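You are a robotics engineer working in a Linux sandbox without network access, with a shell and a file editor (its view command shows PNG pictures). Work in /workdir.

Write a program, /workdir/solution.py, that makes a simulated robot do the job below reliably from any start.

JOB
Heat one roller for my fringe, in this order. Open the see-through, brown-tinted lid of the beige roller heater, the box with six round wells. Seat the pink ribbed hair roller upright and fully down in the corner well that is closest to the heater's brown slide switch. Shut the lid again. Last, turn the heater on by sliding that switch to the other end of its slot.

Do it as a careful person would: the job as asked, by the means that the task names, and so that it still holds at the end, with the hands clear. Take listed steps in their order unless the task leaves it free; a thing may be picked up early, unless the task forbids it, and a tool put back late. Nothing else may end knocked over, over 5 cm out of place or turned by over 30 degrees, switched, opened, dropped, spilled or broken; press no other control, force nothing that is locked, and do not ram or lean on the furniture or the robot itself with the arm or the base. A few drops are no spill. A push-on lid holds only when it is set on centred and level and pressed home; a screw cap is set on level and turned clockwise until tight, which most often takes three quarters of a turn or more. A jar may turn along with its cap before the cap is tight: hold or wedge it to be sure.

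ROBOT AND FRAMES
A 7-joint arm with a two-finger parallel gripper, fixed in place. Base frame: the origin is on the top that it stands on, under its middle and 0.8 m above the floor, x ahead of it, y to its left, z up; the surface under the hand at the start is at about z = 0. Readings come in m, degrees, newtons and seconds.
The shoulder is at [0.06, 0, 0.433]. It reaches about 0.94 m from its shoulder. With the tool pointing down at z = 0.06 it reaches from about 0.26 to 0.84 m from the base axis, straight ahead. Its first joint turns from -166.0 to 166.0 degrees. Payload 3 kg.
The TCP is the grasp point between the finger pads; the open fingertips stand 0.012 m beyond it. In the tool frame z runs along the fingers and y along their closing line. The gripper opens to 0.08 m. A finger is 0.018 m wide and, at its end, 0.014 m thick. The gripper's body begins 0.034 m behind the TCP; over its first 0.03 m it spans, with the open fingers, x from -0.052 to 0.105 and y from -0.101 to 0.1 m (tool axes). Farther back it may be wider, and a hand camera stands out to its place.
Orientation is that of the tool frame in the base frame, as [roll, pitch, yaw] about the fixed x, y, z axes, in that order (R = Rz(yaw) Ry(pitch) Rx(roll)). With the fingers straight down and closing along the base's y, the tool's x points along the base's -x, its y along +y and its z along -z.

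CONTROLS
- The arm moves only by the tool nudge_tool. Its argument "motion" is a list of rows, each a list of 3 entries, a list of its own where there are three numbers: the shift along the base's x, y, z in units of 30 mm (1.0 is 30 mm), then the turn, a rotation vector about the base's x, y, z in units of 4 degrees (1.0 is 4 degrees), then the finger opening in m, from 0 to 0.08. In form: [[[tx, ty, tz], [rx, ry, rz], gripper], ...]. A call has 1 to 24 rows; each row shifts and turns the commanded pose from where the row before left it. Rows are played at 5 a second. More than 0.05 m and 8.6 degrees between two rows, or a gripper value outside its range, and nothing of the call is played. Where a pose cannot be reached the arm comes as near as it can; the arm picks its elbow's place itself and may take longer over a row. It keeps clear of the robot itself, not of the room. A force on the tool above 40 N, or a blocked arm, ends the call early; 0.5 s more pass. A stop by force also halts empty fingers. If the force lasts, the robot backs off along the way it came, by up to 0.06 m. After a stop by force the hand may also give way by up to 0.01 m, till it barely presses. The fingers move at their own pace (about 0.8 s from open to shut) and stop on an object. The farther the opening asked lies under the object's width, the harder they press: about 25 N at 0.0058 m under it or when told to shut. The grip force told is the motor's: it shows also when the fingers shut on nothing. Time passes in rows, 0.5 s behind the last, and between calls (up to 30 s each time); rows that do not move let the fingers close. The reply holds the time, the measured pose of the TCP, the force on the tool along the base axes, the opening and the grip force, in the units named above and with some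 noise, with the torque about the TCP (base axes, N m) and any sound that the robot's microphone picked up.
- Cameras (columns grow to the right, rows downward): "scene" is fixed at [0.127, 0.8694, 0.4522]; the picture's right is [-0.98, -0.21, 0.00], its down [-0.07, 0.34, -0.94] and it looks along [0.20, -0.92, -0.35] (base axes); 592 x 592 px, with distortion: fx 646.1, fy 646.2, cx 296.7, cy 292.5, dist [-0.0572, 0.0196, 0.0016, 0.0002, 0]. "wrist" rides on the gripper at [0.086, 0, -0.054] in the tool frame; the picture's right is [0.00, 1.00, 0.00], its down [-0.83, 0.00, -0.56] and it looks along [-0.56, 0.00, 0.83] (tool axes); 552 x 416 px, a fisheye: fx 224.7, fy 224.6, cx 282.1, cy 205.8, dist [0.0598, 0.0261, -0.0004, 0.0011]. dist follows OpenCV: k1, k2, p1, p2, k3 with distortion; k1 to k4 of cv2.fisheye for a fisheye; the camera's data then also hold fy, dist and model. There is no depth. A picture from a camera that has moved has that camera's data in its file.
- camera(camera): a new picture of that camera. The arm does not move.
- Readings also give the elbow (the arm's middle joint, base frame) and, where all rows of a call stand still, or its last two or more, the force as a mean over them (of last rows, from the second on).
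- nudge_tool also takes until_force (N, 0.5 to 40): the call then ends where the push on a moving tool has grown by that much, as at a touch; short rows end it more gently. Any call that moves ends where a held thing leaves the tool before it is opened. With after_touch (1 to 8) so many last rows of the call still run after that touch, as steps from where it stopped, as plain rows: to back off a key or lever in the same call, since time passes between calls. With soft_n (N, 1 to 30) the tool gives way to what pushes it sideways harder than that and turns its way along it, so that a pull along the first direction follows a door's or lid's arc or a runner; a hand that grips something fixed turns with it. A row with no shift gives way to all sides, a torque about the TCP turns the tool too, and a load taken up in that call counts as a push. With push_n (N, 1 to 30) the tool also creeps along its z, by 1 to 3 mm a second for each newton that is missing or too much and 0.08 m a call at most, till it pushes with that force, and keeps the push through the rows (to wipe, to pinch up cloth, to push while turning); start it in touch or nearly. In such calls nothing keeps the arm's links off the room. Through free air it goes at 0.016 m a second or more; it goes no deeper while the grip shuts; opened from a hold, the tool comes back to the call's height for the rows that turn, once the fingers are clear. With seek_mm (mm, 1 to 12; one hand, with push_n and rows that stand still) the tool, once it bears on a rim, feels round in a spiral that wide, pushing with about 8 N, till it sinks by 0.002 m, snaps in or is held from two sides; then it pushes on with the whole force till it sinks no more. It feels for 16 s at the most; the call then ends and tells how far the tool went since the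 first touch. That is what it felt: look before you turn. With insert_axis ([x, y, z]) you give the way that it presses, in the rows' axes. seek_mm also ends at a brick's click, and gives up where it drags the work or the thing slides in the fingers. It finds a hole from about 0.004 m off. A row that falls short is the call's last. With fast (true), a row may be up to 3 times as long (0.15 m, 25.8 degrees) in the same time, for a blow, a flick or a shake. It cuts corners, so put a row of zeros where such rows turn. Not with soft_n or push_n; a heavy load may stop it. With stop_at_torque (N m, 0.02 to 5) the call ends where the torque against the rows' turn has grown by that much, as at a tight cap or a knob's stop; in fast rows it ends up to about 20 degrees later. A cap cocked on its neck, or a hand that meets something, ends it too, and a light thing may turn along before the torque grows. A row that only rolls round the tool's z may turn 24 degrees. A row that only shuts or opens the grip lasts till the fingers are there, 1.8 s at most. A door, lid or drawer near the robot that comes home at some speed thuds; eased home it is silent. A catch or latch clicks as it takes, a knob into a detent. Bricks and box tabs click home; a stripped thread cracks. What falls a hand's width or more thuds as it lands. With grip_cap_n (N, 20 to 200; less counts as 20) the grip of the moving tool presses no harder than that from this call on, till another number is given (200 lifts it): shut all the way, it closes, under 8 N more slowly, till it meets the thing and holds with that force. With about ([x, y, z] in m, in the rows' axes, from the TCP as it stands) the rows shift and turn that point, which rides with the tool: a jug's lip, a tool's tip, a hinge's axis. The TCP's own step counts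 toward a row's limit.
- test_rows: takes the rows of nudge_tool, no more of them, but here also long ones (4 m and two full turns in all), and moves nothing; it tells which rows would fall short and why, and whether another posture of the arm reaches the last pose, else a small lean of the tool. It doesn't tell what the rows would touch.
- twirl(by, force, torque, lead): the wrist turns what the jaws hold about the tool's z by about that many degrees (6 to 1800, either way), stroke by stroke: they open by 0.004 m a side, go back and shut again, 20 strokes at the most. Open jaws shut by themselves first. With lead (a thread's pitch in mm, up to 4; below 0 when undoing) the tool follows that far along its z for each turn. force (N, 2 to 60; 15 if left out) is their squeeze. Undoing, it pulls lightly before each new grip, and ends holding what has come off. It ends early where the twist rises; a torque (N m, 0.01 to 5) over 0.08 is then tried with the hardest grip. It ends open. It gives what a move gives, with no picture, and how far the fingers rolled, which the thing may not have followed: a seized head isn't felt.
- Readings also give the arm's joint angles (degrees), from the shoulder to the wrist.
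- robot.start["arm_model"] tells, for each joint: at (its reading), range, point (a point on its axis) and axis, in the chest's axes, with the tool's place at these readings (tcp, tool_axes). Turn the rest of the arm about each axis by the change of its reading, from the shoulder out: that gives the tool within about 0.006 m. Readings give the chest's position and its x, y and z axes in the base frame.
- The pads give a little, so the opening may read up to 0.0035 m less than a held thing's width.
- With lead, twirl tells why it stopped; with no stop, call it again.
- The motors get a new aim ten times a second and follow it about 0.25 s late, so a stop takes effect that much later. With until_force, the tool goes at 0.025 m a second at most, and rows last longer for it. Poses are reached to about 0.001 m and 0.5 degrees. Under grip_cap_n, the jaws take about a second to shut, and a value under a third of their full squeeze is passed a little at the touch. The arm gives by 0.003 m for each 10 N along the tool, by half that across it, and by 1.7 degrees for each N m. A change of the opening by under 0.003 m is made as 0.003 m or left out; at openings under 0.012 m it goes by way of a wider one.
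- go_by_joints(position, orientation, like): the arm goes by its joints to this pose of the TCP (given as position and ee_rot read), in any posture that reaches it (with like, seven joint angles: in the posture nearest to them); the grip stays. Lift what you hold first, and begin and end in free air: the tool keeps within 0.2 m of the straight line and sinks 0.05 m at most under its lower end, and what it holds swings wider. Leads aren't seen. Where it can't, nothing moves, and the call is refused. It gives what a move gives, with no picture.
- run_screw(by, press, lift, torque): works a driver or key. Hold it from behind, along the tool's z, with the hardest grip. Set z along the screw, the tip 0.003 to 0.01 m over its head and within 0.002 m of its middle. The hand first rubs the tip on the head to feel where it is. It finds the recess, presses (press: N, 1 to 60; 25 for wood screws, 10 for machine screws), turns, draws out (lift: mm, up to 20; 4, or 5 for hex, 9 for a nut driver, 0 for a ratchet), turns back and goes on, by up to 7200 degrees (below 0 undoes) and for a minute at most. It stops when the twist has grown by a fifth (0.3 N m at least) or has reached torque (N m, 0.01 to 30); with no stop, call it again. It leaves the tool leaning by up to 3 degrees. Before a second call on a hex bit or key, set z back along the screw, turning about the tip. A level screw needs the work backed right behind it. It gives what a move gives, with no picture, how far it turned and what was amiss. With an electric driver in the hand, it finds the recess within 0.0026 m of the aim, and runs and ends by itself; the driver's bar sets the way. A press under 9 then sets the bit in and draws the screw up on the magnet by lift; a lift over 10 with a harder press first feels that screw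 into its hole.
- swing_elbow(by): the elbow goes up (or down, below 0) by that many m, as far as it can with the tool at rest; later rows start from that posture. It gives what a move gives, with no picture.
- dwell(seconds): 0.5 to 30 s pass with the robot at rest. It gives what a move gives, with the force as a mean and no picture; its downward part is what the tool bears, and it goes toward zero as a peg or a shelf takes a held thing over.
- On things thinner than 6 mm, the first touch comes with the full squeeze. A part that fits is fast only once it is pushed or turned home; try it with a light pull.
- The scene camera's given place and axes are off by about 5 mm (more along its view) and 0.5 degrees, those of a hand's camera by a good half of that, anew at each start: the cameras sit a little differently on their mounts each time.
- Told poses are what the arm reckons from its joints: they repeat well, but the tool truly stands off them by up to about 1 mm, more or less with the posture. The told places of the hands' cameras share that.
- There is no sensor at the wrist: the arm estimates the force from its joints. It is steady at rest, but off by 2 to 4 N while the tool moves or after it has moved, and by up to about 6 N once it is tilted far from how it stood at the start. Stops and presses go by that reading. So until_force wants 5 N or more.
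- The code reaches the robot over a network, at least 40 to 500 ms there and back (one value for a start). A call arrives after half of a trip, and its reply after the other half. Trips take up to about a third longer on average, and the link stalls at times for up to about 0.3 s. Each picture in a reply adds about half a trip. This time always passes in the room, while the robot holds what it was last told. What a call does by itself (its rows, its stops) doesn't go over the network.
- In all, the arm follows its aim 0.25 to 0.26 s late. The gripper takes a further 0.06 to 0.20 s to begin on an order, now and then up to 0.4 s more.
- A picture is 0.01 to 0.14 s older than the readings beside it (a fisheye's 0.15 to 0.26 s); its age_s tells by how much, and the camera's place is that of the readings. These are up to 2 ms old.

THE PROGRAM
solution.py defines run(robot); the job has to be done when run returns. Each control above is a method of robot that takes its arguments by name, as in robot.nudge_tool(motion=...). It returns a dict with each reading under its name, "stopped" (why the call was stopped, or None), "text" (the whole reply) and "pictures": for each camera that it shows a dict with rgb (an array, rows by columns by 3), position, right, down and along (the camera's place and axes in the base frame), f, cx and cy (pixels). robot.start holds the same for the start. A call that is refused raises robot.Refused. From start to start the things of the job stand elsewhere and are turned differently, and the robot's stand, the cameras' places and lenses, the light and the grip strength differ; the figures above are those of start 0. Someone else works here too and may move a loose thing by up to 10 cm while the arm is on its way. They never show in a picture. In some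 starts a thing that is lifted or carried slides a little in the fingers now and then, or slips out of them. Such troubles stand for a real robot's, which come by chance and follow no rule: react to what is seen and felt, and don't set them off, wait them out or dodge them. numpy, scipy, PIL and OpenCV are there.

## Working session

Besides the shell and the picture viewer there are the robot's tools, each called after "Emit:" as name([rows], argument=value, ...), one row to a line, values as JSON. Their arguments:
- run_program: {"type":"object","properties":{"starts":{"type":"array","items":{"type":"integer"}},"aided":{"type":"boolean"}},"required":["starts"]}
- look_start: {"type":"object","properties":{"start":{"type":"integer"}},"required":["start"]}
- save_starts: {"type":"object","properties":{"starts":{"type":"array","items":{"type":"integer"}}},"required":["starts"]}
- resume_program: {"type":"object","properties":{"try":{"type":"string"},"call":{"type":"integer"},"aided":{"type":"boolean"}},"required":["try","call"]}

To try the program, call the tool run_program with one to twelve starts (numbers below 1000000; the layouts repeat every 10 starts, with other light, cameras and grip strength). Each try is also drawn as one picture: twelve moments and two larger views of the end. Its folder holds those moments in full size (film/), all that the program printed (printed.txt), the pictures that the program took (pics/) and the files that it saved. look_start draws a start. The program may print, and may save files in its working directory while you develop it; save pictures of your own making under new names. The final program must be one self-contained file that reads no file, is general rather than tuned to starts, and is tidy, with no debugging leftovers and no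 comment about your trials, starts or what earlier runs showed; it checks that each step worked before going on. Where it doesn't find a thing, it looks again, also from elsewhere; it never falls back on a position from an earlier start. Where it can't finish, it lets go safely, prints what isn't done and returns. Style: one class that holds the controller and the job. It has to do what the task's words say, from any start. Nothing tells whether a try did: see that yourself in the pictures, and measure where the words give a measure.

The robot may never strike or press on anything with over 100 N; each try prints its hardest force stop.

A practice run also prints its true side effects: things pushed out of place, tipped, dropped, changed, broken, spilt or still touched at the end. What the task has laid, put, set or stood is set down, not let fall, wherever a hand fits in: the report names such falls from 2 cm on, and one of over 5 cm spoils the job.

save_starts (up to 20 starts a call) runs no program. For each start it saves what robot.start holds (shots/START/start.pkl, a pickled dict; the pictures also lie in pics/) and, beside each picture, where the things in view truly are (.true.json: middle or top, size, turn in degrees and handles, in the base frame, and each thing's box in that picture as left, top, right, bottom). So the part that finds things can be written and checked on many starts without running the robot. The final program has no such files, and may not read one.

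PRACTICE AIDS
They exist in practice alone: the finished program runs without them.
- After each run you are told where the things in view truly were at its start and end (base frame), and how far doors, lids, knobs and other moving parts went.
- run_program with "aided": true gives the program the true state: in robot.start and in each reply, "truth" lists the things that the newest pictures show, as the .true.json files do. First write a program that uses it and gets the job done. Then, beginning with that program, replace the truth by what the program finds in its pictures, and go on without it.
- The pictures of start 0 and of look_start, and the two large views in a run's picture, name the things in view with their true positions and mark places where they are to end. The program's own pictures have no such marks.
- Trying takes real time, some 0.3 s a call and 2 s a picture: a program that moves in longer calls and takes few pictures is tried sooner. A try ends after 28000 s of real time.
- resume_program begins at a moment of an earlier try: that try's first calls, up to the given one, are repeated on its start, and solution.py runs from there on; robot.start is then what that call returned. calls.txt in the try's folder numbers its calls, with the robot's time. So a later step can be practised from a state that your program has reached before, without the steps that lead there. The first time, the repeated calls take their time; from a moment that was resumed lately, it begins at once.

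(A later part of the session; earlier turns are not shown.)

```bash
cd /workdir && sed -n 330,760p job.py
```

```text
        """The rows of motion that make the steps from start along the way."""
        steps = (difference(before, pose) for before, pose in zip([start] + way, way))
        return [[(shift / 0.03).tolist(), (np.degrees(spin) / 4).tolist(), self.opening] for shift, spin in steps]

    def play(self, start, way, **options):
        """Make the steps from start along the way; False if the robot stopped early."""
        rows = self.rows(start, way)
        for first in range(0, len(rows), 24):
            self.state = self.robot.nudge_tool(motion=rows[first:first + 24], **options)
            if self.state["stopped"]:
                return False
        return True

    def route(self, poses, step, turn=7.0):
        """The steps from here through the poses; a wide turn goes the way round that the wrist allows."""
        start, stops = self.tool, []
        for end in poses:
            swing = 0 if self.heater is None else self.yaw_of(end) - self.yaw_of(start)
            if abs(swing) > 120:
                stops.append(frame(difference(start, end)[0] / 2) @ turned(Z, swing / 2, start[:3, 3]) @ start)
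            stops.append(end)
            start = end
        return between(self.tool, stops, step, turn)

    def move(self, *poses, step=0.03, **options):
        """Move through the poses, unless that would strain the arm; False if the robot stopped early."""
        way = self.route(poses, step)
        if self.margin(way) < min(0, self.margin([self.tool])) - 12:
            raise RuntimeError("the arm has no room for a move")
        return self.play(self.tool, way, **options)

    def can_follow(self, *poses):
        """Whether the robot itself expects to get through the poses from its present posture."""
        rows = self.rows(self.tool, self.route(poses, 0.15, 45))
        return "would fall short" not in self.robot.test_rows(motion=rows[:24])

    def glide(self, *poses, step=0.03):
        """Move in free air, with the elbow swung first if the joints would run out of room."""
        if self.margin(self.route(poses, step)) < 3:
            self.limber(*poses)
        return self.move(*poses, step=step)

    def travel(self, *poses, step=0.03):
        """Move through free air and make sure that the hand arrives."""
        for _ in range(2):
            if not self.glide(*poses, step=step):
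                raise RuntimeError(f"the arm was stopped on its way ({self.state['stopped']})")
            shift, spin = difference(self.tool, poses[-1])
            if np.linalg.norm(shift) < 0.004 and np.linalg.norm(spin) < 0.03:
                return
            poses = poses[-1:]
        raise RuntimeError("the arm does not reach a pose that it needs")

    def rise(self, height):
        """Go straight up, unless the TCP is that high already."""
        top = raised(self.tool, height)
        if top[2, 3] > self.tool[2, 3] + 0.005:
            self.travel(top)

    def trim(self, pose):
        """Take out what is left of the error at the end of a move."""
        for _ in range(2):
            if np.linalg.norm(difference(self.tool, pose)[0]) > 0.0005:
                self.move(pose)

    def set_jaws(self, opening, squeeze=25):
        self.opening = opening
        self.play(self.tool, [self.tool] * 2, grip_cap_n=squeeze)

    def kinematics(self, joints):
        """The tool's pose, its Jacobian and the elbow's place in a posture, or in each of several."""
        link, points, axes = np.tile(np.eye(4), (*joints.shape[:-1], 1, 1)), [], []
        for index, angle in enumerate(np.radians(joints - self.joint_zero).T[..., None, None]):
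            twist = self.twists[index]
            points.append(link[..., :3, :3] @ self.joint_points[index] + link[..., :3, 3])
            axes.append(link[..., :3, :3] @ self.joint_axes[index])
            link = link @ (np.eye(4) + np.sin(angle) * twist + (1 - np.cos(angle)) * (twist @ twist))
        pose = link @ self.tool_zero
        columns = np.concatenate([np.cross(axes, pose[..., :3, 3] - points), axes], -1)
        return pose, np.moveaxis(columns, 0, -1), points[3]

    def joints_for(self, pose, joints):
        """The joint angles at a near pose, found as the robot finds them: by the least motion."""
        for _ in range(2):
            reached, jacobian, _ = self.kinematics(joints)
            spin = np.cross(reached[..., :3, :3], pose[:3, :3], axis=-2).sum(-1) / 2
            error = np.concatenate([pose[:3, 3] - reached[..., :3, 3], spin], -1)
            joints = joints + np.degrees(np.linalg.pinv(jacobian, 1e-3) @ error[..., None])[..., 0]
        return joints

    def foresee(self, joints, way):
        """The room that the arm keeps along the way from a posture, and the posture at the way's end.

        Room is counted in degrees to the joints' limits. Little of it is left, too, near a singular
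        posture, and where the elbow comes low or close to the wall.
        """
        least = 25.0
        for pose in way:
            before, joints = joints, self.joints_for(pose, joints)
            _, jacobian, elbow = self.kinematics(joints)
            room = np.minimum(joints - self.joint_range[:, 0], self.joint_range[:, 1] - joints)
            room[..., 3] *= 2
            least = np.minimum(least, np.minimum(room, 45 - np.abs(joints - before)).min(-1))
            least = np.minimum(least, 150 * np.linalg.svd(jacobian, compute_uv=False)[..., -1])
            if self.heater is not None:
                elbow = place(inverse(self.heater), elbow)
                least = np.minimum(least, 200 * np.minimum(HINGE[1] - elbow[..., 1], elbow[..., 2] - 0.45))
        return least, joints

    def margin(self, way):
        return self.foresee(self.joints, way)[0]

    def ease(self, joints, way):
        """The worth of a posture for the way: room counts most, and then an elbow that ends up rather than aside."""
        room, last = self.foresee(joints, way)
        return np.minimum(3 * room, room + 20) - np.maximum(np.abs(last[..., 2]) - 30, 0) / 4

    def swing(self, sense):
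        """The postures that the elbow passes as it swings one way while the tool stands still."""
        joints, postures = self.joints, []
        pose, jacobian, elbow = self.kinematics(joints)
        heading = np.linalg.svd(jacobian)[2][-1] * sense
        for _ in range(50):
            free = np.linalg.svd(jacobian)[2][-1]
            heading = free * np.sign(free @ heading)
            joints, limit = self.joints_for(pose, joints + 8 * heading), min(ELBOW_BACK, elbow[0])
            _, jacobian, elbow = self.kinematics(joints)
            if np.any(joints < self.joint_range[:, 0]) or np.any(joints > self.joint_range[:, 1]) or elbow[0] < limit:
                break
            if elbow[0] > ELBOW_BACK:
                postures.append(joints)
        return postures

    def limber(self, *poses, least=-np.inf):
        """In free air: swing the elbow to where the arm follows the coming poses with most ease.

        Where no swing gives the least room that is asked for, the arm stays and the answer is False.
        """
        way = self.route(poses, 0.02, 6)
        best, chain = self.ease(self.joints, way) + 6, []
        for postures in map(self.swing, (1, -1) if best < 45 else ()):
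            if postures:
                worth = self.ease(np.array(postures), way) - 0.1 * np.arange(len(postures))
                if worth.max() > best:
                    best, chain = worth.max(), postures[:np.argmax(worth) + 1]
        if self.foresee(chain[-1] if chain else self.joints, way)[0] < least:
            return False
        pose = self.tool
        angles = Rotation.from_matrix(pose[:3, :3]).as_euler("xyz", degrees=True)
        for posture, following in zip(chain, chain[1:] + [None]):
            if following is not None:
                midway = self.kinematics((self.joints + following) / 2)[0]
                if np.linalg.norm(difference(pose, midway)[0]) < 0.008:
                    continue
            try:
                self.state = self.robot.go_by_joints(position=pose[:3, 3].tolist(), orientation=angles.tolist(),
                                                     like=posture.tolist())
            except self.robot.Refused:
                break
        return self.margin(way) >= least - 3

    def hand_at(self, point, tilt=0.0, yaw=0.0, own=(0, 0, 0)):
        """The tool's pose that has this point of its own on a point of the heater's frame.

        The fingers point down and close along the heater's x, with the camera in front;
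        tilt leans the hand to the front and yaw turns it about the vertical.
        """
        down = turned(unit(X - Y), 180)
        return self.heater @ frame(point) @ turned(Z, yaw) @ turned(X, tilt) @ down @ inverse(frame(own))

    @property
    def easy_yaw(self):
        """The hand's yaw that has the camera toward the robot's base, about midway in the wrist's range."""
        base = inverse(self.heater)[:3, 3]
        return np.degrees(np.arctan2(base[0], -base[1]))

    def yaw_of(self, hand):
        """The hand's yaw in the heater's frame, in the range that the wrist covers."""
        across = self.heater[:3, :3].T @ hand[:3, 1]
        lowest = self.easy_yaw - 160
        return (np.degrees(np.arctan2(-across[1], -across[0])) - lowest) % 360 + lowest

    def upright(self, hand):
        """The hand at the same place and yaw, but with its fingers straight down."""
        return self.hand_at(self.in_heater(hand), yaw=self.yaw_of(hand))

    def twist_of(self, hand):
        """What speaks against the hand's yaw: next to nothing until the wrist nears the end of its range."""
        return 0.3 * ((self.yaw_of(hand) - self.easy_yaw - 40) / 180) ** 4

    # ------------------------------------------------------------------ the cameras

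    @staticmethod
    def told_pose(picture):
        axes = np.transpose([picture["right"], picture["down"], picture["along"]])
        return frame(picture["position"], Rotation.from_matrix(axes).as_rotvec())

    def view_of(self, picture):
        """A picture with its camera, its channels and the mask of where it shows the room."""
        rgb = picture["rgb"].astype(np.float32)
        view = SimpleNamespace(
            told=self.told_pose(picture), fisheye=picture["model"] == "fisheye", dist=np.array(picture["dist"]),
            focal=np.array([picture["f"], picture["fy"]]), centre=np.array([picture["cx"], picture["cy"]]),
            opening=self.width, clear=np.ones(rgb.shape[:2], np.float32))
        view.clear[:3] = view.clear[-3:] = view.clear[:, :3] = view.clear[:, -3:] = 0
        if view.fisheye:
            self.mask_hand(view)
        room = view.clear > 0
        view.colour = rgb / np.median(rgb[room], 0).clip(8).astype(np.float32)
        view.grey = view.colour @ np.float32([0.2, 0.5, 0.3])
        red, green, blue = np.moveaxis(np.log(cv2.GaussianBlur(view.colour, (0, 0), 0.8) + 0.08), 2, 0)
        view.shade, view.warm, view.pink = (red + green + blue) / 3, red - blue, red + blue - 2 * green
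        view.pink -= np.median(view.pink[room])
        view.not_pink = -view.pink
        return view

    def mask_hand(self, view):
        rows, columns = np.indices(view.clear.shape)
        view.clear[np.hypot(columns - view.centre[0], rows - view.centre[1]) > 1.19 * view.focal[0]] = 0
        to_camera = inverse(self.camera_in_tool @ self.mount)
        body = project(view, place(to_camera, np.linspace((0.021, -0.12, -0.032), (0.021, 0.12, -0.032), 20)))
        cv2.fillPoly(view.clear, [np.int32(np.vstack([body, [(2000, 2000), (-2000, 2000)]]))], 0)
        view.with_fingers = view.clear.copy()
        for side in (-1, 1):
            tip = grid((-0.011, 0.011), side * (view.opening / 2 + np.array([-0.001, 0.016])), (-0.005, 0.0135))
            root = grid((-0.013, 0.013), side * (view.opening / 2 + np.array([0.002, 0.029])), (-0.036, -0.017))
            for part in (tip, np.vstack([tip[::2], root])):
                self.mask_out(view, project(view, place(to_camera, part)))

    @staticmethod
    def mask_out(view, pixels):
        cv2.fillConvexPoly(view.clear, cv2.convexHull(np.int32(np.round(pixels))), 0)

    def look(self, camera="wrist"):
        """A new view, taken once the arm has come to rest."""
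        self.state = self.robot.dwell(seconds=0.5)
        return self.view_of(self.robot.camera(camera=camera)["pictures"][camera])

    def to_camera(self, view):
        """The transform from the base frame to the camera's."""
        return inverse(view.told @ self.mount if view.fisheye else view.told)

    def pixels(self, view, points):
        return project(view, place(self.to_camera(view), points))

    def fit(self, sightings, spread, reaches):
        """Fit parameters, expected at zero within their spread, so that edges meet the pictures'.

        sightings(parameters) lists (view, pose in the camera's frame, edges(eye), channel, mask).
        Returns the parameters and, for each sighting, how many of its samples found their edge
        and how many were in sight.
        """
        spread = np.asarray(spread, float)
        scaled = np.zeros(len(spread))
        for reach in reaches:
            targets = []
            for view, pose, shape, channel, masked in sightings(scaled * spread):
                edges = shape(inverse(pose)[:3, 3])
                pixels, normals = edge_pixels(view, pose, edges)
                seen = sample(view.clear, pixels) > (0.99 if masked else -1)
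                offsets, steepness = find_steps(getattr(view, channel), pixels[seen], normals[seen], reach)
                targets.append((edges[seen, 0], pixels[seen] + offsets[:, None] * normals[seen], normals[seen],
                                np.clip(steepness / 0.04 - 0.25, 0, 1)))

            def misses(values):
                return [((project(view, place(pose, points)) - found) * normals).sum(1)
                        for (view, pose, *_), (points, found, normals, _) in zip(sightings(values * spread), targets)]

            weights = np.concatenate([target[3] for target in targets]) / max(0.4, reach / 5)
            scaled = least_squares(lambda values: np.concatenate([np.concatenate(misses(values)) * weights, values]),
                                   scaled, loss="cauchy", max_nfev=8).x
        support = [(np.sum((np.abs(miss) < 1) & (target[3] > 0.2)), len(miss))
                   for miss, target in zip(misses(scaled), targets)]
        return scaled * spread, np.array(support)

    @staticmethod
    def contrast(view, pose, shape, channel, limit, masked=True):
        """How much the channel rises outward across a shape's edges, summed over them."""
        pixels, normals = edge_pixels(view, pose, shape(inverse(pose)[:3, 3]))
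        image = getattr(view, channel)
        rise = np.clip((sample(image, pixels + 2 * normals) - sample(image, pixels - 2 * normals)) / limit, -1, 1)
        return np.sum(rise * (sample(view.clear, pixels) > 0.99) if masked else rise)

    def calibrate_on_pads(self, views):
        """Find where the wrist camera sits, to a millimetre, from where it sees the finger pads."""
        def worth(shift):
            pose = inverse(self.camera_in_tool @ frame(shift))
            return sum(self.contrast(view, pose, lambda _: pad_edges(view.opening), "grey", 0.8, False) for view in views)

        best = np.zeros(3)
        for reach, step in ((0.009, 0.0015), (0.001, 0.0005)):
            steps = np.arange(-reach, reach + step / 2, step)
            best = max(best + grid(steps, steps, steps), key=worth)
        self.mount = frame(best)

    # ------------------------------------------------------------------ finding the heater

    def spot_lid(self, views):
        """The places on the table, best first, that show the lid's tint and are about its size."""
        axis = np.arange(-0.9, 0.9, 0.01)
        cells = grid(axis, axis, [0.085])
        total, count = np.zeros((2, len(axis), len(axis)), np.float32)
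        for view in views:
            pixels = self.pixels(view, cells)
            pink, seen = sample(view.pink, pixels), sample(view.clear, pixels)
            total += (seen * np.clip(pink / 0.08 - 0.6, 0, 1) * (pink < 0.42)).reshape(total.shape)
            count += seen.reshape(total.shape)
        tint = total / np.maximum(count, 0.7 + 0.2 * len(views))
        worth = (cv2.GaussianBlur(tint, (0, 0), 4.5) - 0.7 * cv2.GaussianBlur(tint, (0, 0), 14)).ravel()
        distance = np.linalg.norm(cells[:, :2], axis=1)
        worth[(distance < 0.3) | (distance > 0.8) | (cells[:, 0] < -0.1)] = 0
        spots = []
        while len(spots) < 3 and worth.max() > 0.1:
            spots.append(cells[np.argmax(worth)] * (1, 1, 0))
            worth[np.linalg.norm(cells[:, :2] - spots[-1][:2], axis=1) < 0.15] = 0
        return spots

    def match_ledge(self, view, spot):
        """The heater's pose near this spot, from the pattern of plate and lamps on its bright ledge."""
        cell = 0.002
        xs, ys = np.arange(-0.098, 0.099, cell), np.arange(-0.082, -0.051, cell)
        x, y = np.meshgrid(xs, ys, indexing="ij")
        dark = (x > PLATE[0]) & (x < PLATE[1]) & (y > PLATE[2]) & (y < PLATE[3])
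        lamps = np.any([np.hypot(x - lamp[0], y - lamp[1]) < LAMP_RADIUS for lamp in LAMPS], 0)
        pattern = cv2.GaussianBlur(np.float32(~(dark | lamps)), (0, 0), 0.8)
        halves = (slice(0, len(xs) // 2), slice(len(xs) // 2, len(xs)))
        axis = np.arange(-0.24, 0.24, cell)
        cells = grid(axis, axis, [LEDGE_Z]).reshape(len(axis), len(axis), 3)
        best, pose = 0.55, None
        for yaw in range(0, 360, 3):
            plane = frame(spot) @ turned(Z, yaw)
            flat = cv2.GaussianBlur(sample(view.grey, self.pixels(view, place(plane, cells))), (0, 0), 0.7)
            match = cv2.matchTemplate(flat, pattern, cv2.TM_CCOEFF_NORMED)
            match += sum(cv2.matchTemplate(flat, pattern[half], cv2.TM_CCOEFF_NORMED)[half.start:][:len(match)]
                         for half in halves)
            i, j = np.unravel_index(np.argmax(match), match.shape)
            if match[i, j] / 3 > best:
                best, pose = match[i, j] / 3, plane @ frame((axis[i] - xs[0], axis[j] - ys[0], 0))
        return pose

    def fit_heater(self, views, guess, calibrate=False):
        """Measure the heater's pose, and with calibrate the camera's mount too; True if it fits."""
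        shapes = [ledge_edges, well_edges] if self.lid_angle > 60 else [ledge_edges]

        def poses(values):
            mount = self.mount @ frame(values[4:7], values[7:]) if calibrate else self.mount
            return guess @ frame(values[:3] - guess[2, 3] * Z, values[3] * Z), mount

        def sightings(values):
            heater, mount = poses(values)
            seen = [(view, inverse(view.told @ mount) @ heater, shape, "grey", True) for view in views for shape in shapes]
            return seen + [(view, inverse(self.camera_in_tool @ mount), lambda _, v=view: pad_edges(v.opening), "grey", False)
                           for view in views if calibrate]

        spread = [0.004, 0.004, 0.0005, 0.03] + [0.002, 0.002, 0.002, 0.005, 0.005, 0.005] * calibrate
        values, support = self.fit(sightings, spread, (5, 3, 2, 1.5))
        found, sought = support[:len(views) * len(shapes)].reshape(len(views), -1, 2).sum(1).T
        if found[-1] < 16 or np.any(found < 0.55 * sought):
            return False
        self.heater, self.mount = poses(values)
        return True

    def places_to_search(self, views):
        """The spots that look like the lid in the views so far, then those that the scene camera faces."""
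        camera = self.told_pose(self.robot.start["pictures"]["scene"])
        faced = camera[:3, 3] - camera[:3, 2] * (camera[2, 3] - 0.1) / camera[2, 2]
        others = [(faced - back * unit(camera[:3, 2] * (1, 1, 0))) * (1, 1, 0) for back in (0.1, 0.2)]
        tried = []
        for _ in range(6):
            fresh = [spot for spot in self.spot_lid(views) + others
                     if all(np.linalg.norm(spot - other) > 0.04 for other in tried)]
            if fresh:
                tried.append(fresh[0])
                yield fresh[0]

    def find_heater(self):
        """Look the table over for the heater, and calibrate the camera on it from several places."""
        self.heater, self.opening = None, WIDE
        self.rise(SEARCH_HEIGHT)
        views = [self.look("scene"), self.look()]
        self.calibrate_on_pads(views[1:])
        for spot in self.places_to_search(views):
            above = frame(spot + SEARCH_HEIGHT * Z) @ turned(Y, 180)
            self.limber(above)
            self.move(above)
            views.append(self.look())
            self.calibrate_on_pads(views[1:][-2:])
            guess = self.match_ledge(views[-1], spot)
            if guess is not None and self.fit_heater(views[-1:], guess):
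                self.survey(views[-1])
                return
        raise RuntimeError("the roller heater was not found")

    def survey(self, first):
        """Make sure of the heater from two more places, and refine the camera's mount on all three views."""
        views = [first]
        points = ((-0.02, -0.1, 0.3), (0, -0.03, 0.19))
        self.limber(*map(self.hand_at, points))
        for point in points:
            self.travel(self.hand_at(point))
            views.append(self.look())
            if not self.fit_heater(views[-1:], self.heater):
                raise RuntimeError("what looked like the roller heater was not seen again")
        self.fit_heater(views, self.heater, calibrate=True)

    def track_heater(self, view=None):
        """Measure the heater anew from here, or from above if it has moved; gives the view used."""
        for attempt in range(3):
            view = view or self.look()
            if self.fit_heater([view], self.heater):
                return view
            guess = self.match_ledge(view, self.heater[:3, 3])
            if guess is not None and self.fit_heater([view], guess):
                return view
            view = None
            self.rise(CRUISE)
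            self.travel(self.hand_at((0, -0.04 * (1 + attempt), CRUISE)))
        raise RuntimeError("the roller heater was lost from sight")

    def measure_lid(self, view):
        """The lid's angle in degrees, or None if the view does not show it."""
        def pose(angle):
            return self.to_camera(view) @ self.heater @ turned(X, -angle, HINGE)

        rough = max(np.arange(-1, 103, 0.5), key=lambda a: self.contrast(view, pose(a), lid_outline, "not_pink", 0.12))
        values, support = self.fit(lambda v: [(view, pose(rough + v[0]), lid_outline, "colour", True)], [1], (3, 2))
        return rough + values[0] if support[0, 0] >= 10 else None

    def measure_knob(self, view):
        """How far the switch's knob stands from the left end of its slot."""
        def pose(slide):
```

```bash
cd /workdir && sed -n 760,1100p job.py
```

```text
        def pose(slide):
            return self.to_camera(view) @ self.heater @ frame(slide * X)

        rough = max(np.arange(-0.002, KNOB_TRAVEL + 0.003, 0.0005),
                    key=lambda s: self.contrast(view, pose(s), knob_outline, "not_pink", 0.3))
        values, support = self.fit(lambda v: [(view, pose(rough + v[0]), knob_outline, "colour", True)], [0.001], (2, 1.5))
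        return rough + values[0] if support[0, 0] >= 6 else None

    # ------------------------------------------------------------------ finding the roller

    def roller_likeness(self, view, centres, axes):
        """For each pose: how well pink fills the roller's outline and ends at it (1 at best)."""
        likeness = np.clip((view.pink - 0.2) / 0.15, 0, 1)
        sight = unit(centres - inverse(self.to_camera(view))[:3, 3])
        across = unit(np.cross(axes, sight) + 1e-6 * X)
        ahead = np.cross(sight, across)
        bulge = ROLLER_RADIUS * np.abs((axes * sight).sum(1, keepdims=True))

        def mean_of(points):
            pixels = self.pixels(view, np.array(points))
            seen = sample(view.clear, pixels)
            return (sample(likeness, pixels) * seen).sum(0) / np.maximum(seen.sum(0), 1), seen.mean(0)

        def sides(gap):
            return [centres + axes * t + across * s * (ROLLER_RADIUS + gap)
                    for t in (-0.028, -0.014, 0, 0.014, 0.028) for s in (-1, 1)]

        def ends(gap):
            return [centres + e * (axes * ROLLER_HALF + ahead * (bulge * np.sqrt(1 - s * s) + gap)) + across * s * ROLLER_RADIUS
                    for e in (-1, 1) for s in (-0.5, 0, 0.5)]

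        inside, seen = mean_of(sides(-0.003) + sides(-0.012) + ends(-0.002) + ends(-0.005))
        outside = mean_of(sides(0.001) + sides(0.004))[0] + mean_of(ends(0.002) + ends(0.005))[0]
        return inside - outside / 2, seen > 0.7

    def fit_roller(self, views, guess, spread):
        """The roller's pose measured from a guess (spread: of x, y, z and two tilts), and how well it fits."""
        def shown(eye):
            edges = roller_outline(eye)
            points = place(inverse(self.heater) @ guess, edges[:, 0])
            return edges[np.any(np.abs(points[:, :2]) > BODY[1][:2], 1) | (points[:, 2] > LEDGE_Z + 0.003)]

        def refined(start, channel, reaches):
            def pose(values):
                return start @ frame(values[:3], (*values[3:], 0))

            values, support = self.fit(
                lambda v: [(view, self.to_camera(view) @ pose(v), shown, channel, True) for view in views], spread, reaches)
            found, sought = support.sum(0)
            return pose(values), found / max(sought, 25)

        by_colour = refined(guess, "not_pink", (6, 4))[0]
        return max((refined(start, "colour", reaches) for start in (guess, by_colour)
                    for reaches in ((2, 1.5), (7, 4, 2, 1.5))), key=lambda fitted: fitted[1])

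    def cap_first(self, views, pose):
        """The pose of a roller that does not stand, with its z to the cap: the longer of its two collars."""
        longer = 0
        for view in views:
            in_camera = self.to_camera(view) @ pose
            across = unit(np.cross(Z, inverse(in_camera)[:3, 3]))
            edges = np.concatenate([line_edge(FOOT_RADIUS * side + 0.024 * end, FOOT_RADIUS * side + 0.029 * end, 6, side)
                                    for end in (Z, -Z) for side in (across, -across)])
            pixels, normals = edge_pixels(view, in_camera, edges)
            if sample(view.clear, pixels).min() > 0.99:
                longer += find_steps(view.colour, pixels, normals, 2.5)[0].clip(-1.5, 1.5) @ np.sign(edges[:, 0, 2])
        return pose @ turned(X, 180) if longer < 0 and slant(pose[:3, 2]) > 50 else pose

    def locate_roller(self, views, near):
        """The pose of the roller, wherever it stands or lies about a place, from several views."""
        axis = np.arange(-0.35, 0.35, 0.005)
        centres = grid(near[0] + axis, near[1] + axis, np.arange(0.0165, 0.1, 0.0058))
        depths = []
        for view in views:
            points = place(self.to_camera(view), centres)
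            core = cv2.distanceTransform(np.uint8((view.pink > 0.27) & (view.clear > 0)), cv2.DIST_L2, 3)
            depths.append(sample(core, project(view, points)) * np.linalg.norm(points, axis=1) / view.focal[0])
        votes = np.clip(np.array(depths) / ROLLER_RADIUS - 0.4, 0, 0.6).sum(0)
        axes = np.concatenate([[Z]] + [np.cos(tilt) * Z + ring_edge(0, np.sin(tilt), count)[:kept, 0] for tilt, count, kept
                                       in zip(np.radians((22, 45, 68, 90)), (8, 12, 18, 24), (8, 12, 18, 12))])
        for _ in range(3):
            if votes.max() < 0.5:
                return None
            about = np.flatnonzero(np.linalg.norm(centres - centres[np.argmax(votes)], axis=1) < 0.045)
            best = about[np.argsort(-votes[about])[:250]]
            votes[about] = 0
            tried = np.repeat(centres[best], len(axes), 0), np.tile(axes, (len(best), 1))
            likeness = np.array([np.prod(self.roller_likeness(view, *tried), 0) for view in views])
            best = np.argmax(np.clip(likeness - 0.3, 0, 1).sum(0))
            clear = [view for view, like in zip(views, likeness[:, best]) if like > 0.5]
            if len(clear) > 1:
                pose = self.fit_roller(clear, along(tried[0][best], tried[1][best]), LOOSE)[0]
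                pose, share = self.fit_roller(clear, self.cap_first(clear, pose), LOOSE)
                if share > GOOD_FIT:
                    return pose
        return None

    def roller_in_hand(self, view, expected):
        """The held roller's pose in the tool frame, or None; it may have slid from where it is expected."""
        view = SimpleNamespace(**{**vars(view), "clear": view.with_fingers})
        tool = view.told @ inverse(self.camera_in_tool)
        angles = np.radians(np.arange(-90, 90, 4))[:, None]
        axes = np.sin(angles) * X + np.cos(angles) * Z
        centres = grid(np.arange(-0.04, 0.041, 0.002), [0], np.arange(-0.004, 0.045, 0.002))
        centres, axes = np.repeat(centres, len(axes), 0), np.tile(axes, (len(centres), 1))
        likeness = np.prod(self.roller_likeness(view, place(tool, centres), axes @ tool[:3, :3].T), 0)
        best = np.argmax(likeness)
        if likeness[best] < 0.55:
            return None
        axis = axes[best] * np.sign(axes[best] @ expected[:3, 2] + 1e-6)
        found = frame(centres[best], np.arctan2(axis[0], axis[2]) * Y)
        kept = frame(expected[:3, 3] * (1, 0, 1), np.arctan2(expected[0, 2], expected[2, 2]) * Y)
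        fits = [self.fit_roller([view], tool @ kept, (0.001, 0.0005, 0.001, 0.005, 0.015)),
                self.fit_roller([view], tool @ found, (0.003, 0.001, 0.003, 0.01, 0.06))]
        pose, share = fits[int(fits[1][1] > fits[0][1] + 0.04)]
        return inverse(tool) @ pose if share > GOOD_FIT else None

    def map_heights(self, roller):
        """How high things may stand, in the heater's frame: up to where some view sees bare table behind."""
        axis = np.arange(MAP_CELLS) * MAP_CELL
        cells = grid(MAP_CORNER[0] + axis, MAP_CORNER[1] + axis, [0])
        bare = []
        for view in self.table_views[-10:]:
            tones = np.dstack([view.shade, view.warm, view.pink])
            pixels = self.pixels(view, place(self.heater, cells[cells[:, 1] < BODY[0][1]]))
            tones -= np.median(sample(tones, pixels)[sample(view.clear, pixels) > 0.99], 0)
            like = np.all((tones > (-0.7, -0.08, -0.08)) & (tones < (0.3, 0.08, 0.08)), 2)
            bare.append((view, cv2.erode(view.clear * like, np.ones((3, 3)))))
        heights, solid = np.zeros(len(cells)), np.arange(len(cells))
        for height in np.arange(0.005, 0.25, 0.01):
            points = place(self.heater, cells[solid] + height * Z)
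            solid = solid[np.max([sample(mask, self.pixels(view, points)) for view, mask in bare], 0) < 0.5]
            heights[solid] = height
        own = place(inverse(self.heater) @ roller, np.outer(np.linspace(-0.025, 0.025, 6), Z))
        heights[np.linalg.norm(cells[:, None, :2] - own[:, :2], axis=2).min(1) < 0.032] = 0
        x, y = np.abs(cells[:, 0]), cells[:, 1]
        heights[(x < BODY[1][0] + 0.03) & (y > BODY[0][1] - 0.02) & (y < HINGE[1])] = 0
        heights[(x < BODY[1][0]) & (y > BODY[0][1])] = BODY[1][2]
        heights[np.linalg.norm(cells[:, :2] - np.mean(KNOB, 0)[:2], axis=1) < 0.009] = KNOB[1][2]
        heights[(x < BODY[1][0]) & (y > HINGE[1] - 0.005)] = 0.2
        self.heights = cv2.dilate(np.float32(heights).reshape(MAP_CELLS, MAP_CELLS), np.ones((3, 3)))

    def height_at(self, points):
        return sample(self.heights, (points[:, 1::-1] - MAP_CORNER[::-1]) / MAP_CELL)

    def crowding(self, hand, opening):
        """How deep the hand at this pose dips into the height map, summed over its underside (m)."""
        points = place(inverse(self.heater) @ hand, hand_underside(opening))
        return np.clip(self.height_at(points) - points[:, 2], 0, 0.06).sum()

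    # ------------------------------------------------------------------ the lid

    def hand_on_tab(self, angle, back=0.0):
        """The pose that pinches the tab's ends, or one that is drawn back from it.

        The tab turns between the pads as the lid swings; the hand leans away from the wall.
        """
        tilt = np.interp(angle, (30, 75, LID_OPEN), (0, 18, 42))
        point = place(turned(X, -angle, HINGE), TAB_HOLD) + back * place(turned(X, tilt / 2), Z)
        return self.hand_at(point, tilt=tilt, own=PAD_PIVOT)

    def swing_lid(self, angles, rest_force, step=2.5, **options):
        """Lead the pinched tab through these angles, yielding to forces across its way.

        While the lid is steep the hand bears on it a little, so that the heater does not slide.
        """
        for start, end in zip(angles, angles[1:]):
            spoke = self.heater[:3, :3] @ unit(place(turned(X, -start, HINGE), TAB_HOLD) - HINGE)
            sideways = self.heater[:3, 0]
            strain = self.force - rest_force - 6 * spoke * (35 < (start + end) / 2 < 92)
            give = 0.0002 * (strain @ spoke) * spoke + 0.00012 * (strain @ sideways) * sideways
            shares = np.linspace(0, 1, int(np.ceil(abs(end - start) / step)) + 1)
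            way = [frame(give * share) @ self.hand_on_tab(start + (end - start) * share) for share in shares]
            if not self.play(way[0], way[1:], **options) or abs(self.width - 2 * TAB[1][0]) > 0.005:
                return False
        return True

    def lid_station(self):
        """The pose from which the heater and its lid are measured."""
        return self.hand_on_tab(self.lid_angle, 0.04) if self.lid_angle < 15 else self.hand_at((0, 0.06, 0.255))

    def look_at_lid(self):
        for _ in range(3):
            station = self.lid_station()
            self.rise(station[2, 3] - 0.03)
            self.travel(station)
            angle = self.measure_lid(self.track_heater())
            if angle is not None:
                self.lid_angle = min(angle, LID_OPEN)
                return
            self.lid_angle = LID_OPEN if self.lid_angle < 15 else 0.0
            self.rise(CRUISE)
        raise RuntimeError("the lid could not be measured")

    def move_lid(self, goal):
        """Take the lid by its tab, swing it to the goal angle and let go of it."""
        start = self.lid_angle if self.lid_angle > 1.5 else 0
        hold = self.hand_on_tab(start)
        self.travel(self.hand_on_tab(start, 0.05), self.hand_on_tab(start, 0.024), step=0.015)
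        self.move(hold, step=0.003, until_force=8)
        if np.linalg.norm(difference(self.tool, hold)[0]) < 0.004:
            if not self.state["stopped"]:
                self.trim(hold)
            rest_force = self.force
            self.set_jaws(0)
            if abs(self.width - 2 * TAB[1][0]) < 0.004:
                marks = [a for a in (6, 18, 30, 41, 52, 63, 74, 85, 93) if min(start, goal) + 2 < a < max(start, goal) - 2]
                marks = [start] + marks[::1 if goal > start else -1]
                if self.swing_lid(marks, rest_force):
                    self.swing_lid([marks[-1], goal - 1.5], rest_force, step=0.25, until_force=12)
                offset = place(inverse(self.heater), place(self.tool, PAD_PIVOT)) - HINGE
                rest = TAB_HOLD - HINGE
                self.lid_angle = max(0.0, np.degrees(np.arctan2(offset[1], offset[2]) - np.arctan2(rest[1], rest[2])))
        self.set_jaws(0.062)
        back = self.hand_on_tab(self.lid_angle, 0.04) @ inverse(self.hand_on_tab(self.lid_angle))
        self.move(back @ self.tool, step=0.01)

    def lid_arc(self, goal):
        """The poses of the hand as it comes to the tab, swings the lid to the goal angle and draws back."""
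        arc = [self.hand_on_tab(angle) for angle in np.linspace(self.lid_angle, goal, 8)]
        return [self.hand_on_tab(self.lid_angle, 0.05), *arc, self.hand_on_tab(goal, 0.04)]

    def set_lid(self, goal, tolerance):
        """Swing the lid until it is seen to stand at the goal angle."""
        self.opening = 0.062
        self.limber(self.lid_station(), *self.lid_arc(goal))
        for attempt in range(4):
            self.look_at_lid()
            if abs(self.lid_angle - goal) < tolerance:
                return
            if attempt < 3:
                self.limber(*self.lid_arc(goal))
                self.move_lid(goal)
        raise RuntimeError(f"the lid stays at {self.lid_angle:.0f} degrees")

    def open_lid(self):
        self.set_lid(LID_OPEN, 15)

    def shut_lid(self):
        self.set_lid(0, 0.8)

    # ------------------------------------------------------------------ the roller

    @property
    def well(self):
        """The middle of the rim of the corner well that is closest to the switch."""
        corners = WELLS[np.abs(WELLS[:, 0]) > 0.03]
        return corners[np.argmin(np.linalg.norm(corners - np.mean(KNOB, 0), axis=1))]

    def in_heater(self, pose):
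        return place(inverse(self.heater), pose[:3, 3])

    def scan(self, near):
        """Views of the table from four sides of a place in the heater's frame, taken from over all things."""
        stations = []
        for x, y in ((0, 0.09), (0.1, 0), (0, -0.08), (-0.1, 0)):
            station = self.hand_at((near[0] + x, min(near[1] + y, 0.06), CRUISE), yaw=self.easy_yaw / 2)
            distance = np.linalg.norm(station[:2, 3])
            station[:2, 3] *= np.clip(distance, 0.41, 0.72) / distance
            stations.append(station)
        self.opening = WIDE
        self.limber(raised(self.tool, CRUISE), *stations)
        self.rise(CRUISE)
        views = []
        for index, station in enumerate(stations):
            self.limber(*stations[index:])
            self.glide(station)
            views.append(self.look())
        self.table_views += views
        return views

    def find_roller(self, near):
        """The roller's pose, measured from round about it; the search begins near a place."""
        places = [near, (-0.08, -0.18), (0.05, -0.02), (0.08, -0.28), (-0.24, -0.3), (-0.22, -0.04), (-0.1, -0.42), near]
        while places:
            near = places.pop(0)
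            middle = place(self.heater, (*near[:2], 0))
            views = self.scan(near)
            roller = self.locate_roller(views, middle)
            if roller is None:
                roller = self.locate_roller([self.look(), self.look("scene")] + views[1:3], middle)
            elif np.linalg.norm(self.in_heater(roller)[:2] - near[:2]) < 0.07 or not places:
                self.map_heights(roller)
                return roller
            if roller is not None and places:
                places = [self.in_heater(roller)] + places[:-1]
        raise RuntimeError("the roller was not found")

    def is_seated(self, roller):
        offset = self.in_heater(roller) - (*self.well[:2], WELL_FLOOR + ROLLER_HALF)
        return np.linalg.norm(offset[:2]) < 0.008 and abs(offset[2]) < 0.004 and slant(roller[:3, 2]) < 12

    def leaning_grip(self, roller):
        """The pose that takes a lying roller from its cap's side, so that the hand can stand it up."""
        pose = inverse(self.heater) @ roller
        centre, axis = pose[:3, 3], pose[:3, 2]
        return self.hand_at(centre + LEANING_HOLD * axis, tilt=min(0, 45 - np.degrees(np.arccos(axis[2]))),
                            yaw=np.degrees(np.arctan2(-axis[0], axis[1])), own=(0.003, 0, 0.002))

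    def grips(self, roller):
        """The ways to take the roller: the tool's pose, the width that it grips and what speaks against it.

        Where a lying roller leaves no room for a leaning hand, it is taken from above,
        by its sides or by its ends, to be laid down elsewhere.
        """
        pose = inverse(self.heater) @ roller
        centre, axis = pose[:3, 3], pose[:3, 2]
        thick, long = 2 * ROLLER_RADIUS, 2 * ROLLER_HALF
        if slant(axis) < 15:
            return [(self.hand_at(centre + UPRIGHT_HOLD * Z, yaw=yaw), thick, abs(yaw) / 2000) for yaw in range(-60, 226, 15)]
        yaw = np.degrees(np.arctan2(-axis[0], axis[1]))
        ways = [(self.leaning_grip(roller), thick, 0.0)] * bool(axis[2] > -0.25)
        for turn, tilt, height in grid((0, 180), (0, -25), (0.004, 0.008)):
            against = 0.04 - tilt / 500 + 5 * height
            ways += [(self.hand_at(centre + shift * axis + height * Z, tilt, yaw + turn), thick, against + 2 * abs(shift))
                     for shift in (0, -0.018, 0.018)]
            ways += [(self.hand_at(centre + shift * np.cross(axis, Z) + height * Z, tilt, yaw + turn + 90), long,
                      against + 0.06 + 5 * abs(shift)) for shift in (0, -0.007, 0.007) if slant(axis) > 80]
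        return [(hand, span, against + self.twist_of(hand)) for hand, span, against in ways]

    def way_down(self, hand):
        """The poses by which the hand comes down to a grip from over all things."""
        return [raised(self.upright(hand), CRUISE), raised(hand, CRUISE), frame(0.055 * Z) @ hand]

    def choose_grip(self, roller):
        """Set the jaws and the elbow for the least crowded grip that the arm can make, and give its pose."""
        options = []
        for hand, span, against in self.grips(roller):
            against += sum(np.allclose(hand[:3, 3], other[:3, 3], atol=0.008) and np.allclose(hand, other, atol=0.3)
                           for other in self.failed_grips)
            cost, opening = min((self.crowding(hand, opening) + span - opening, opening)
                                for opening in (min(span + gap, WIDE) for gap in (0.014, 0.028)))
            options.append((cost + against, hand, span, opening))
        for _, hand, self.span, self.opening in sorted(options, key=lambda option: option[0])[:20]:
            if self.limber(*self.way_down(hand), hand, least=2) and self.can_follow(*self.way_down(hand), hand):
                return hand
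        raise RuntimeError("the roller is out of the hand's reach")

    def pick_roller(self, roller):
        """Take hold of the roller and lift it; gives its pose in the hand, or None."""
        hand = self.choose_grip(roller)
```

```bash
cd /workdir && sed -n 1100,1380p job.py
```

```text
        hand = self.choose_grip(roller)
        self.travel(*self.way_down(hand))
        seen, share = self.fit_roller([self.look()], roller, (0.002, 0.002, 0.002, 0.03, 0.03))
        if share < GOOD_FIT or np.linalg.norm(seen[:3, 3] - roller[:3, 3]) > 0.008:
            self.failed_grips.append(hand)
            return None
        hand = frame(seen[:3, 3] - roller[:3, 3]) @ hand
        self.trim(frame(0.055 * Z) @ hand)
        self.feel_down(hand, 0.004)
        if self.tool[2, 3] < hand[2, 3] + 0.005:
            self.trim(frame(max(0.0, self.tool[2, 3] - hand[2, 3] - 0.001) * Z) @ hand)
            self.set_jaws(0, 40)
            self.taken_at = self.tool
        if not self.holding:
            self.failed_grips.append(hand)
        elif self.carry(frame(0.015 * Z) @ self.tool, step=0.005):
            held = inverse(self.taken_at) @ seen
            if self.can_stand(held):
                held = self.roller_in_hand(self.look(), held)
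            if held is not None:
                return held
        self.let_go()
        return None

    @property
    def holding(self):
        return self.opening == 0 and self.taken_at is not None and abs(self.width - self.span) < 0.006

    def carry(self, *poses, step=0.02):
        """Move with the roller; False if it has left the fingers."""
        for _ in range(3):
            self.glide(*poses, step=step)
            if not self.holding or (self.state["stopped"] and self.dropped()):
                self.taken_at = None
                return False
            if np.linalg.norm(difference(self.tool, poses[-1])[0]) < 0.004:
                return True
            poses = poses[-1:]
        raise RuntimeError("the roller could not be carried to its place")

    def carry_along(self, *poses, then=()):
        """Carry the roller from pose to pose, with the elbow set for the rest of the way and for what then follows."""
        for index, pose in enumerate(poses):
            self.limber(*poses[index:], *then)
            if not self.carry(pose):
                return False
        return True

    def dropped(self):
        self.set_jaws(0, 40)
        return not self.holding

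    def feel_down(self, goal, step):
        """Go down to the goal, or until something bears the hand."""
        for _ in range(4):
            height = self.tool[2, 3]
            if self.move(goal, step=step, until_force=7) or height - self.tool[2, 3] < 0.0015:
                return

    def let_go(self):
        """Open the fingers; a held roller is first set down, where it was taken if the arm gets there."""
        if self.holding:
            self.failed_grips.append(self.taken_at)
            near = np.linalg.norm(difference(self.tool, self.taken_at)[0][:2]) < 0.01
            lifted = raised(self.tool, 0.145)
            over = frame((lifted[2, 3] - self.taken_at[2, 3]) * Z) @ self.taken_at
            if not near and self.limber(lifted, over, self.taken_at, least=0):
                self.move(lifted, over, step=0.02)
            self.feel_down(frame((self.taken_at[2, 3] - self.tool[2, 3]) * Z) @ self.tool, 0.004)
        self.release()

    def release(self):
        if self.opening == 0:
            self.set_jaws(min(WIDE, max(self.width, self.span) + 0.016))
        self.taken_at = None
        self.move(frame(0.045 * Z) @ self.tool, step=0.01)

    @staticmethod
    def lean_of(held):
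        """How far the held roller's foot points from the fingers' direction toward the camera (degrees)."""
        return np.degrees(np.arctan2(-held[0, 2], -held[2, 2]))

    def can_stand(self, held):
        """Whether the roller is held so that the hand can stand it in a well."""
        return abs(held[1, 2]) < 0.3 and -20 < self.lean_of(held) < 58

    def hand_for_roller(self, held, foot):
        """The tool's pose that has the held roller upright with its foot at a point of the heater's frame."""
        return self.hand_at(foot, tilt=self.lean_of(held), own=place(held, -ROLLER_HALF * Z))

    def lay_down(self, held):
        """Lay the held roller where a leaning hand has room to take it; gives that place."""
        level = turned(X, -90) @ turned(Z, 90 - np.degrees(np.arctan2(held[2, 1], held[2, 0])))

        def lying(x, y, yaw):
            return self.heater @ frame((x, y, ROLLER_RADIUS - 0.003)) @ turned(Z, yaw) @ level

        def drawbacks(spot):
            roller = lying(*spot)
            laying, taking = roller @ inverse(held), self.leaning_grip(roller)
            ground = spot * (1, 1, 0) + grid((-0.04, 0, 0.04), (-0.04, 0, 0.04), [0])
            return (self.crowding(taking, WIDE) + self.crowding(laying, WIDE) + 20 * self.height_at(ground).sum()
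                    + 0.3 * abs(np.linalg.norm(roller[:2, 3]) - 0.52) + 0.2 * np.hypot(spot[0], spot[1] + 0.15)
                    + abs(self.yaw_of(taking) - self.easy_yaw / 2) / 1000 + self.twist_of(laying))

        spot = min(grid(np.arange(-0.18, 0.1, 0.03), np.arange(-0.33, -0.15, 0.03), range(0, 360, 30)), key=drawbacks)
        hand = lying(*spot) @ inverse(held)
        for height in (0.11, CRUISE):
            lifted = raised(self.tool, height)
            over = frame((lifted[2, 3] - hand[2, 3]) * Z) @ hand
            way = [frame(over[:3, 3] - lifted[:3, 3]) @ lifted, over, frame(0.012 * Z) @ hand]
            if all(self.crowding(pose, self.width) < 0.05 for pose in between(lifted, way[:2], 0.01)):
                break
        if self.carry(lifted) and self.carry_along(*way, then=[hand]):
            self.feel_down(hand, 0.002)
        self.release()
        return spot[:2]

    def bring_to_well(self, held):
        """Carry the roller to the heater's front, stand it up and bring it over its well."""
        foot = self.in_heater(self.tool @ held @ frame(-ROLLER_HALF * Z))
        height = BODY[1][2] + 0.03
        lifted = frame(max(0.0, height - foot[2]) * Z) @ self.tool
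        front = np.array([np.clip(foot[0], -0.03, self.well[0]), np.clip(foot[1], -0.16, -0.06), height])
        if self.lean_of(held) > 20:
            way = [self.hand_at(front + 0.055 * Z, yaw=yaw) for yaw in (self.yaw_of(self.tool), 0)]
        else:
            way = [frame(self.heater[:3, :3] @ (front - foot) * (1, 1, 0)) @ lifted]
        way += [self.hand_for_roller(held, point) for point in (front, (*self.well[:2], height))]
        seated = self.hand_for_roller(held, (*self.well[:2], WELL_FLOOR))
        return self.carry(lifted) and self.carry_along(*way, then=[seated])

    def aim_at_well(self, held, height):
        """Measure the roller in the hand and the heater, and set the foot at a height over the well."""
        view = self.look()
        held = self.roller_in_hand(view, held)
        if held is None:
            return None
        rims = np.concatenate([ring_edge(end * (ROLLER_HALF + 0.002) * Z, ROLLER_RADIUS + 0.002, 16) for end in (-1, 1)])
        self.mask_out(view, self.pixels(view, place(self.tool @ held, rims[:, 0])))
        self.track_heater(view)
        goal = self.hand_for_roller(held, self.well + height * Z)
        if not self.carry(frame(max(0.0, self.tool[2, 3] - goal[2, 3]) * Z) @ goal, goal, step=0.008):
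            return None
        self.trim(goal)
        return held

    def insert_roller(self, held):
        """Lower the roller into its well, and let go of it only once it is well inside."""
        for offset in ((0, 0), (0, 0), (0, 0.002), (0, -0.002), (0.002, 0), (-0.002, 0)):
            for height in (0.014, 0.006):
                held = self.aim_at_well(held, height)
                if held is None:
                    return
            foot = np.add(self.well[:2], offset)
            self.trim(self.hand_for_roller(held, (*foot, self.well[2] + 0.006)))
            self.feel_down(self.hand_for_roller(held, (*foot, WELL_FLOOR - 0.004)), 0.002)
            if not self.holding or self.in_heater(self.tool @ held @ frame(-ROLLER_HALF * Z))[2] < WELL_FLOOR + 0.011:
                self.release()
                return
            if not self.carry(frame(0.02 * Z) @ self.tool, step=0.008):
                return

    def seen_seated(self):
        """Look from above whether the roller stands on its well's floor."""
        views = []
        for x in (0.06, -0.01):
            self.travel(self.hand_at((x, -0.035, 0.17)))
            views.append(self.look())
        self.track_heater(views[-1])
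        pose, share = self.fit_roller(views, self.heater @ frame((*self.well[:2], WELL_FLOOR + ROLLER_HALF)), LOOSE)
        return share > GOOD_FIT and self.is_seated(pose)

    def seat_roller(self):
        near = (-0.1, -0.19)
        for _ in range(9):
            roller = self.find_roller(near)
            if self.is_seated(roller):
                return
            near = self.in_heater(roller)
            held = self.pick_roller(roller)
            if held is None:
                continue
            if not self.can_stand(held):
                near = self.lay_down(held)
                continue
            if self.bring_to_well(held):
                self.insert_roller(held)
            near = self.in_heater(self.tool)
            if self.holding:
                near = self.in_heater(self.taken_at)
                self.let_go()
                continue
            self.rise(0.15)
            self.travel(self.upright(self.tool))
            if np.linalg.norm(near[:2] - self.well[:2]) < 0.06 and self.seen_seated():
                return
        raise RuntimeError("the roller could not be seated")

    # ------------------------------------------------------------------ the switch

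    def hand_on_knob(self, slide, clearance=0.0):
        point = np.mean(KNOB, 0) * (1, 1, 0) + (slide, 0, BODY[1][2] + 0.0052)
        return self.hand_at(point, tilt=12, own=(PAD_TIP + clearance) * Z)

    def slide_knob(self, slide, press):
        """Pinch the knob and slide it over, bearing down on it by press (m) so that the heater stays put."""
        self.travel(self.hand_on_knob(slide, 0.02), step=0.015)
        self.trim(self.hand_on_knob(slide, 0.02))
        if self.move(self.hand_on_knob(slide), step=0.002, until_force=7):
            self.set_jaws(0, 30)
            if abs(self.width - (KNOB[1][0] - KNOB[0][0])) < 0.004:
                sense = np.sign(self.knob_goal - slide)
                start, end, eased = (self.hand_on_knob(s) for s in (slide, *(self.knob_goal + sense * np.array([0.0035, 0.0015]))))
                self.play(start, [frame(-press * Z) @ start])
                self.play(start, between(start, [end], 0.002))
                self.play(end, [frame(press * Z) @ eased])
        self.set_jaws(0.032)
        self.move(self.tool @ frame(-0.03 * Z), step=0.01)

    def switch_on(self):
        """Slide the knob until it is seen at the end of its slot where it did not stand at first."""
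        self.opening = 0.032
        self.rise(0.16)
        self.limber(self.hand_on_knob(0, 0.07), self.hand_on_knob(0), self.hand_on_knob(KNOB_TRAVEL))
        for attempt in range(4):
            self.travel(self.hand_on_knob(KNOB_TRAVEL / 2, 0.07 + 0.005 * attempt))
            slide = self.measure_knob(self.track_heater())
            if slide is None:
                continue
            if self.knob_goal is None:
                self.knob_goal = KNOB_TRAVEL if slide < KNOB_TRAVEL / 2 else 0.0
            if abs(slide - self.knob_goal) < max(0.0006, 0.0004 * attempt):
                return
            self.slide_knob(np.clip(slide, 0, KNOB_TRAVEL), 0.0025 + 0.001 * attempt)
        raise RuntimeError("the switch was not seen at the other end of its slot")

    # ------------------------------------------------------------------ the job

    def back_off(self):
        """Let go of whatever the fingers hold, and rise clear of the work."""
        try:
            if self.holding:
                self.let_go()
            else:
                self.set_jaws(min(WIDE, self.width + 0.02))
                self.move(self.tool @ frame(-0.04 * Z), step=0.01)
            self.rise(CRUISE)
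        except (RuntimeError, self.robot.Refused) as trouble:
            print(f"The hand could not be drawn clear: {trouble}.")

    def accomplish(self, step):
        """Do a step, beginning it anew if it fails; True if it is done."""
        for _ in range(3):
            try:
                step()
                return True
            except (RuntimeError, self.robot.Refused) as trouble:
                print(f"Trouble: {trouble}.")
                self.back_off()
        return False

    def finish(self):
        """See that the lid is still shut, and take the hand away."""
        self.shut_lid()
        self.opening = WIDE
        self.travel(self.hand_at((0.02, -0.08, 0.22)))

    def run(self):
        steps = [("find the heater", self.find_heater), ("open the lid", self.open_lid),
                 ("seat the roller", self.seat_roller), ("shut the lid", self.shut_lid),
                 ("switch the heater on", self.switch_on), ("check the lid and withdraw", self.finish)]
        for index, (_, step) in enumerate(steps):
            if not self.accomplish(step):
                print(f"Not done: {', '.join(name for name, _ in steps[index:])}.")
                return
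        print("Done: the roller is in its well, the lid is shut and the heater is on.")


def run(robot):
    RollerHeaterJob(robot).run()
```

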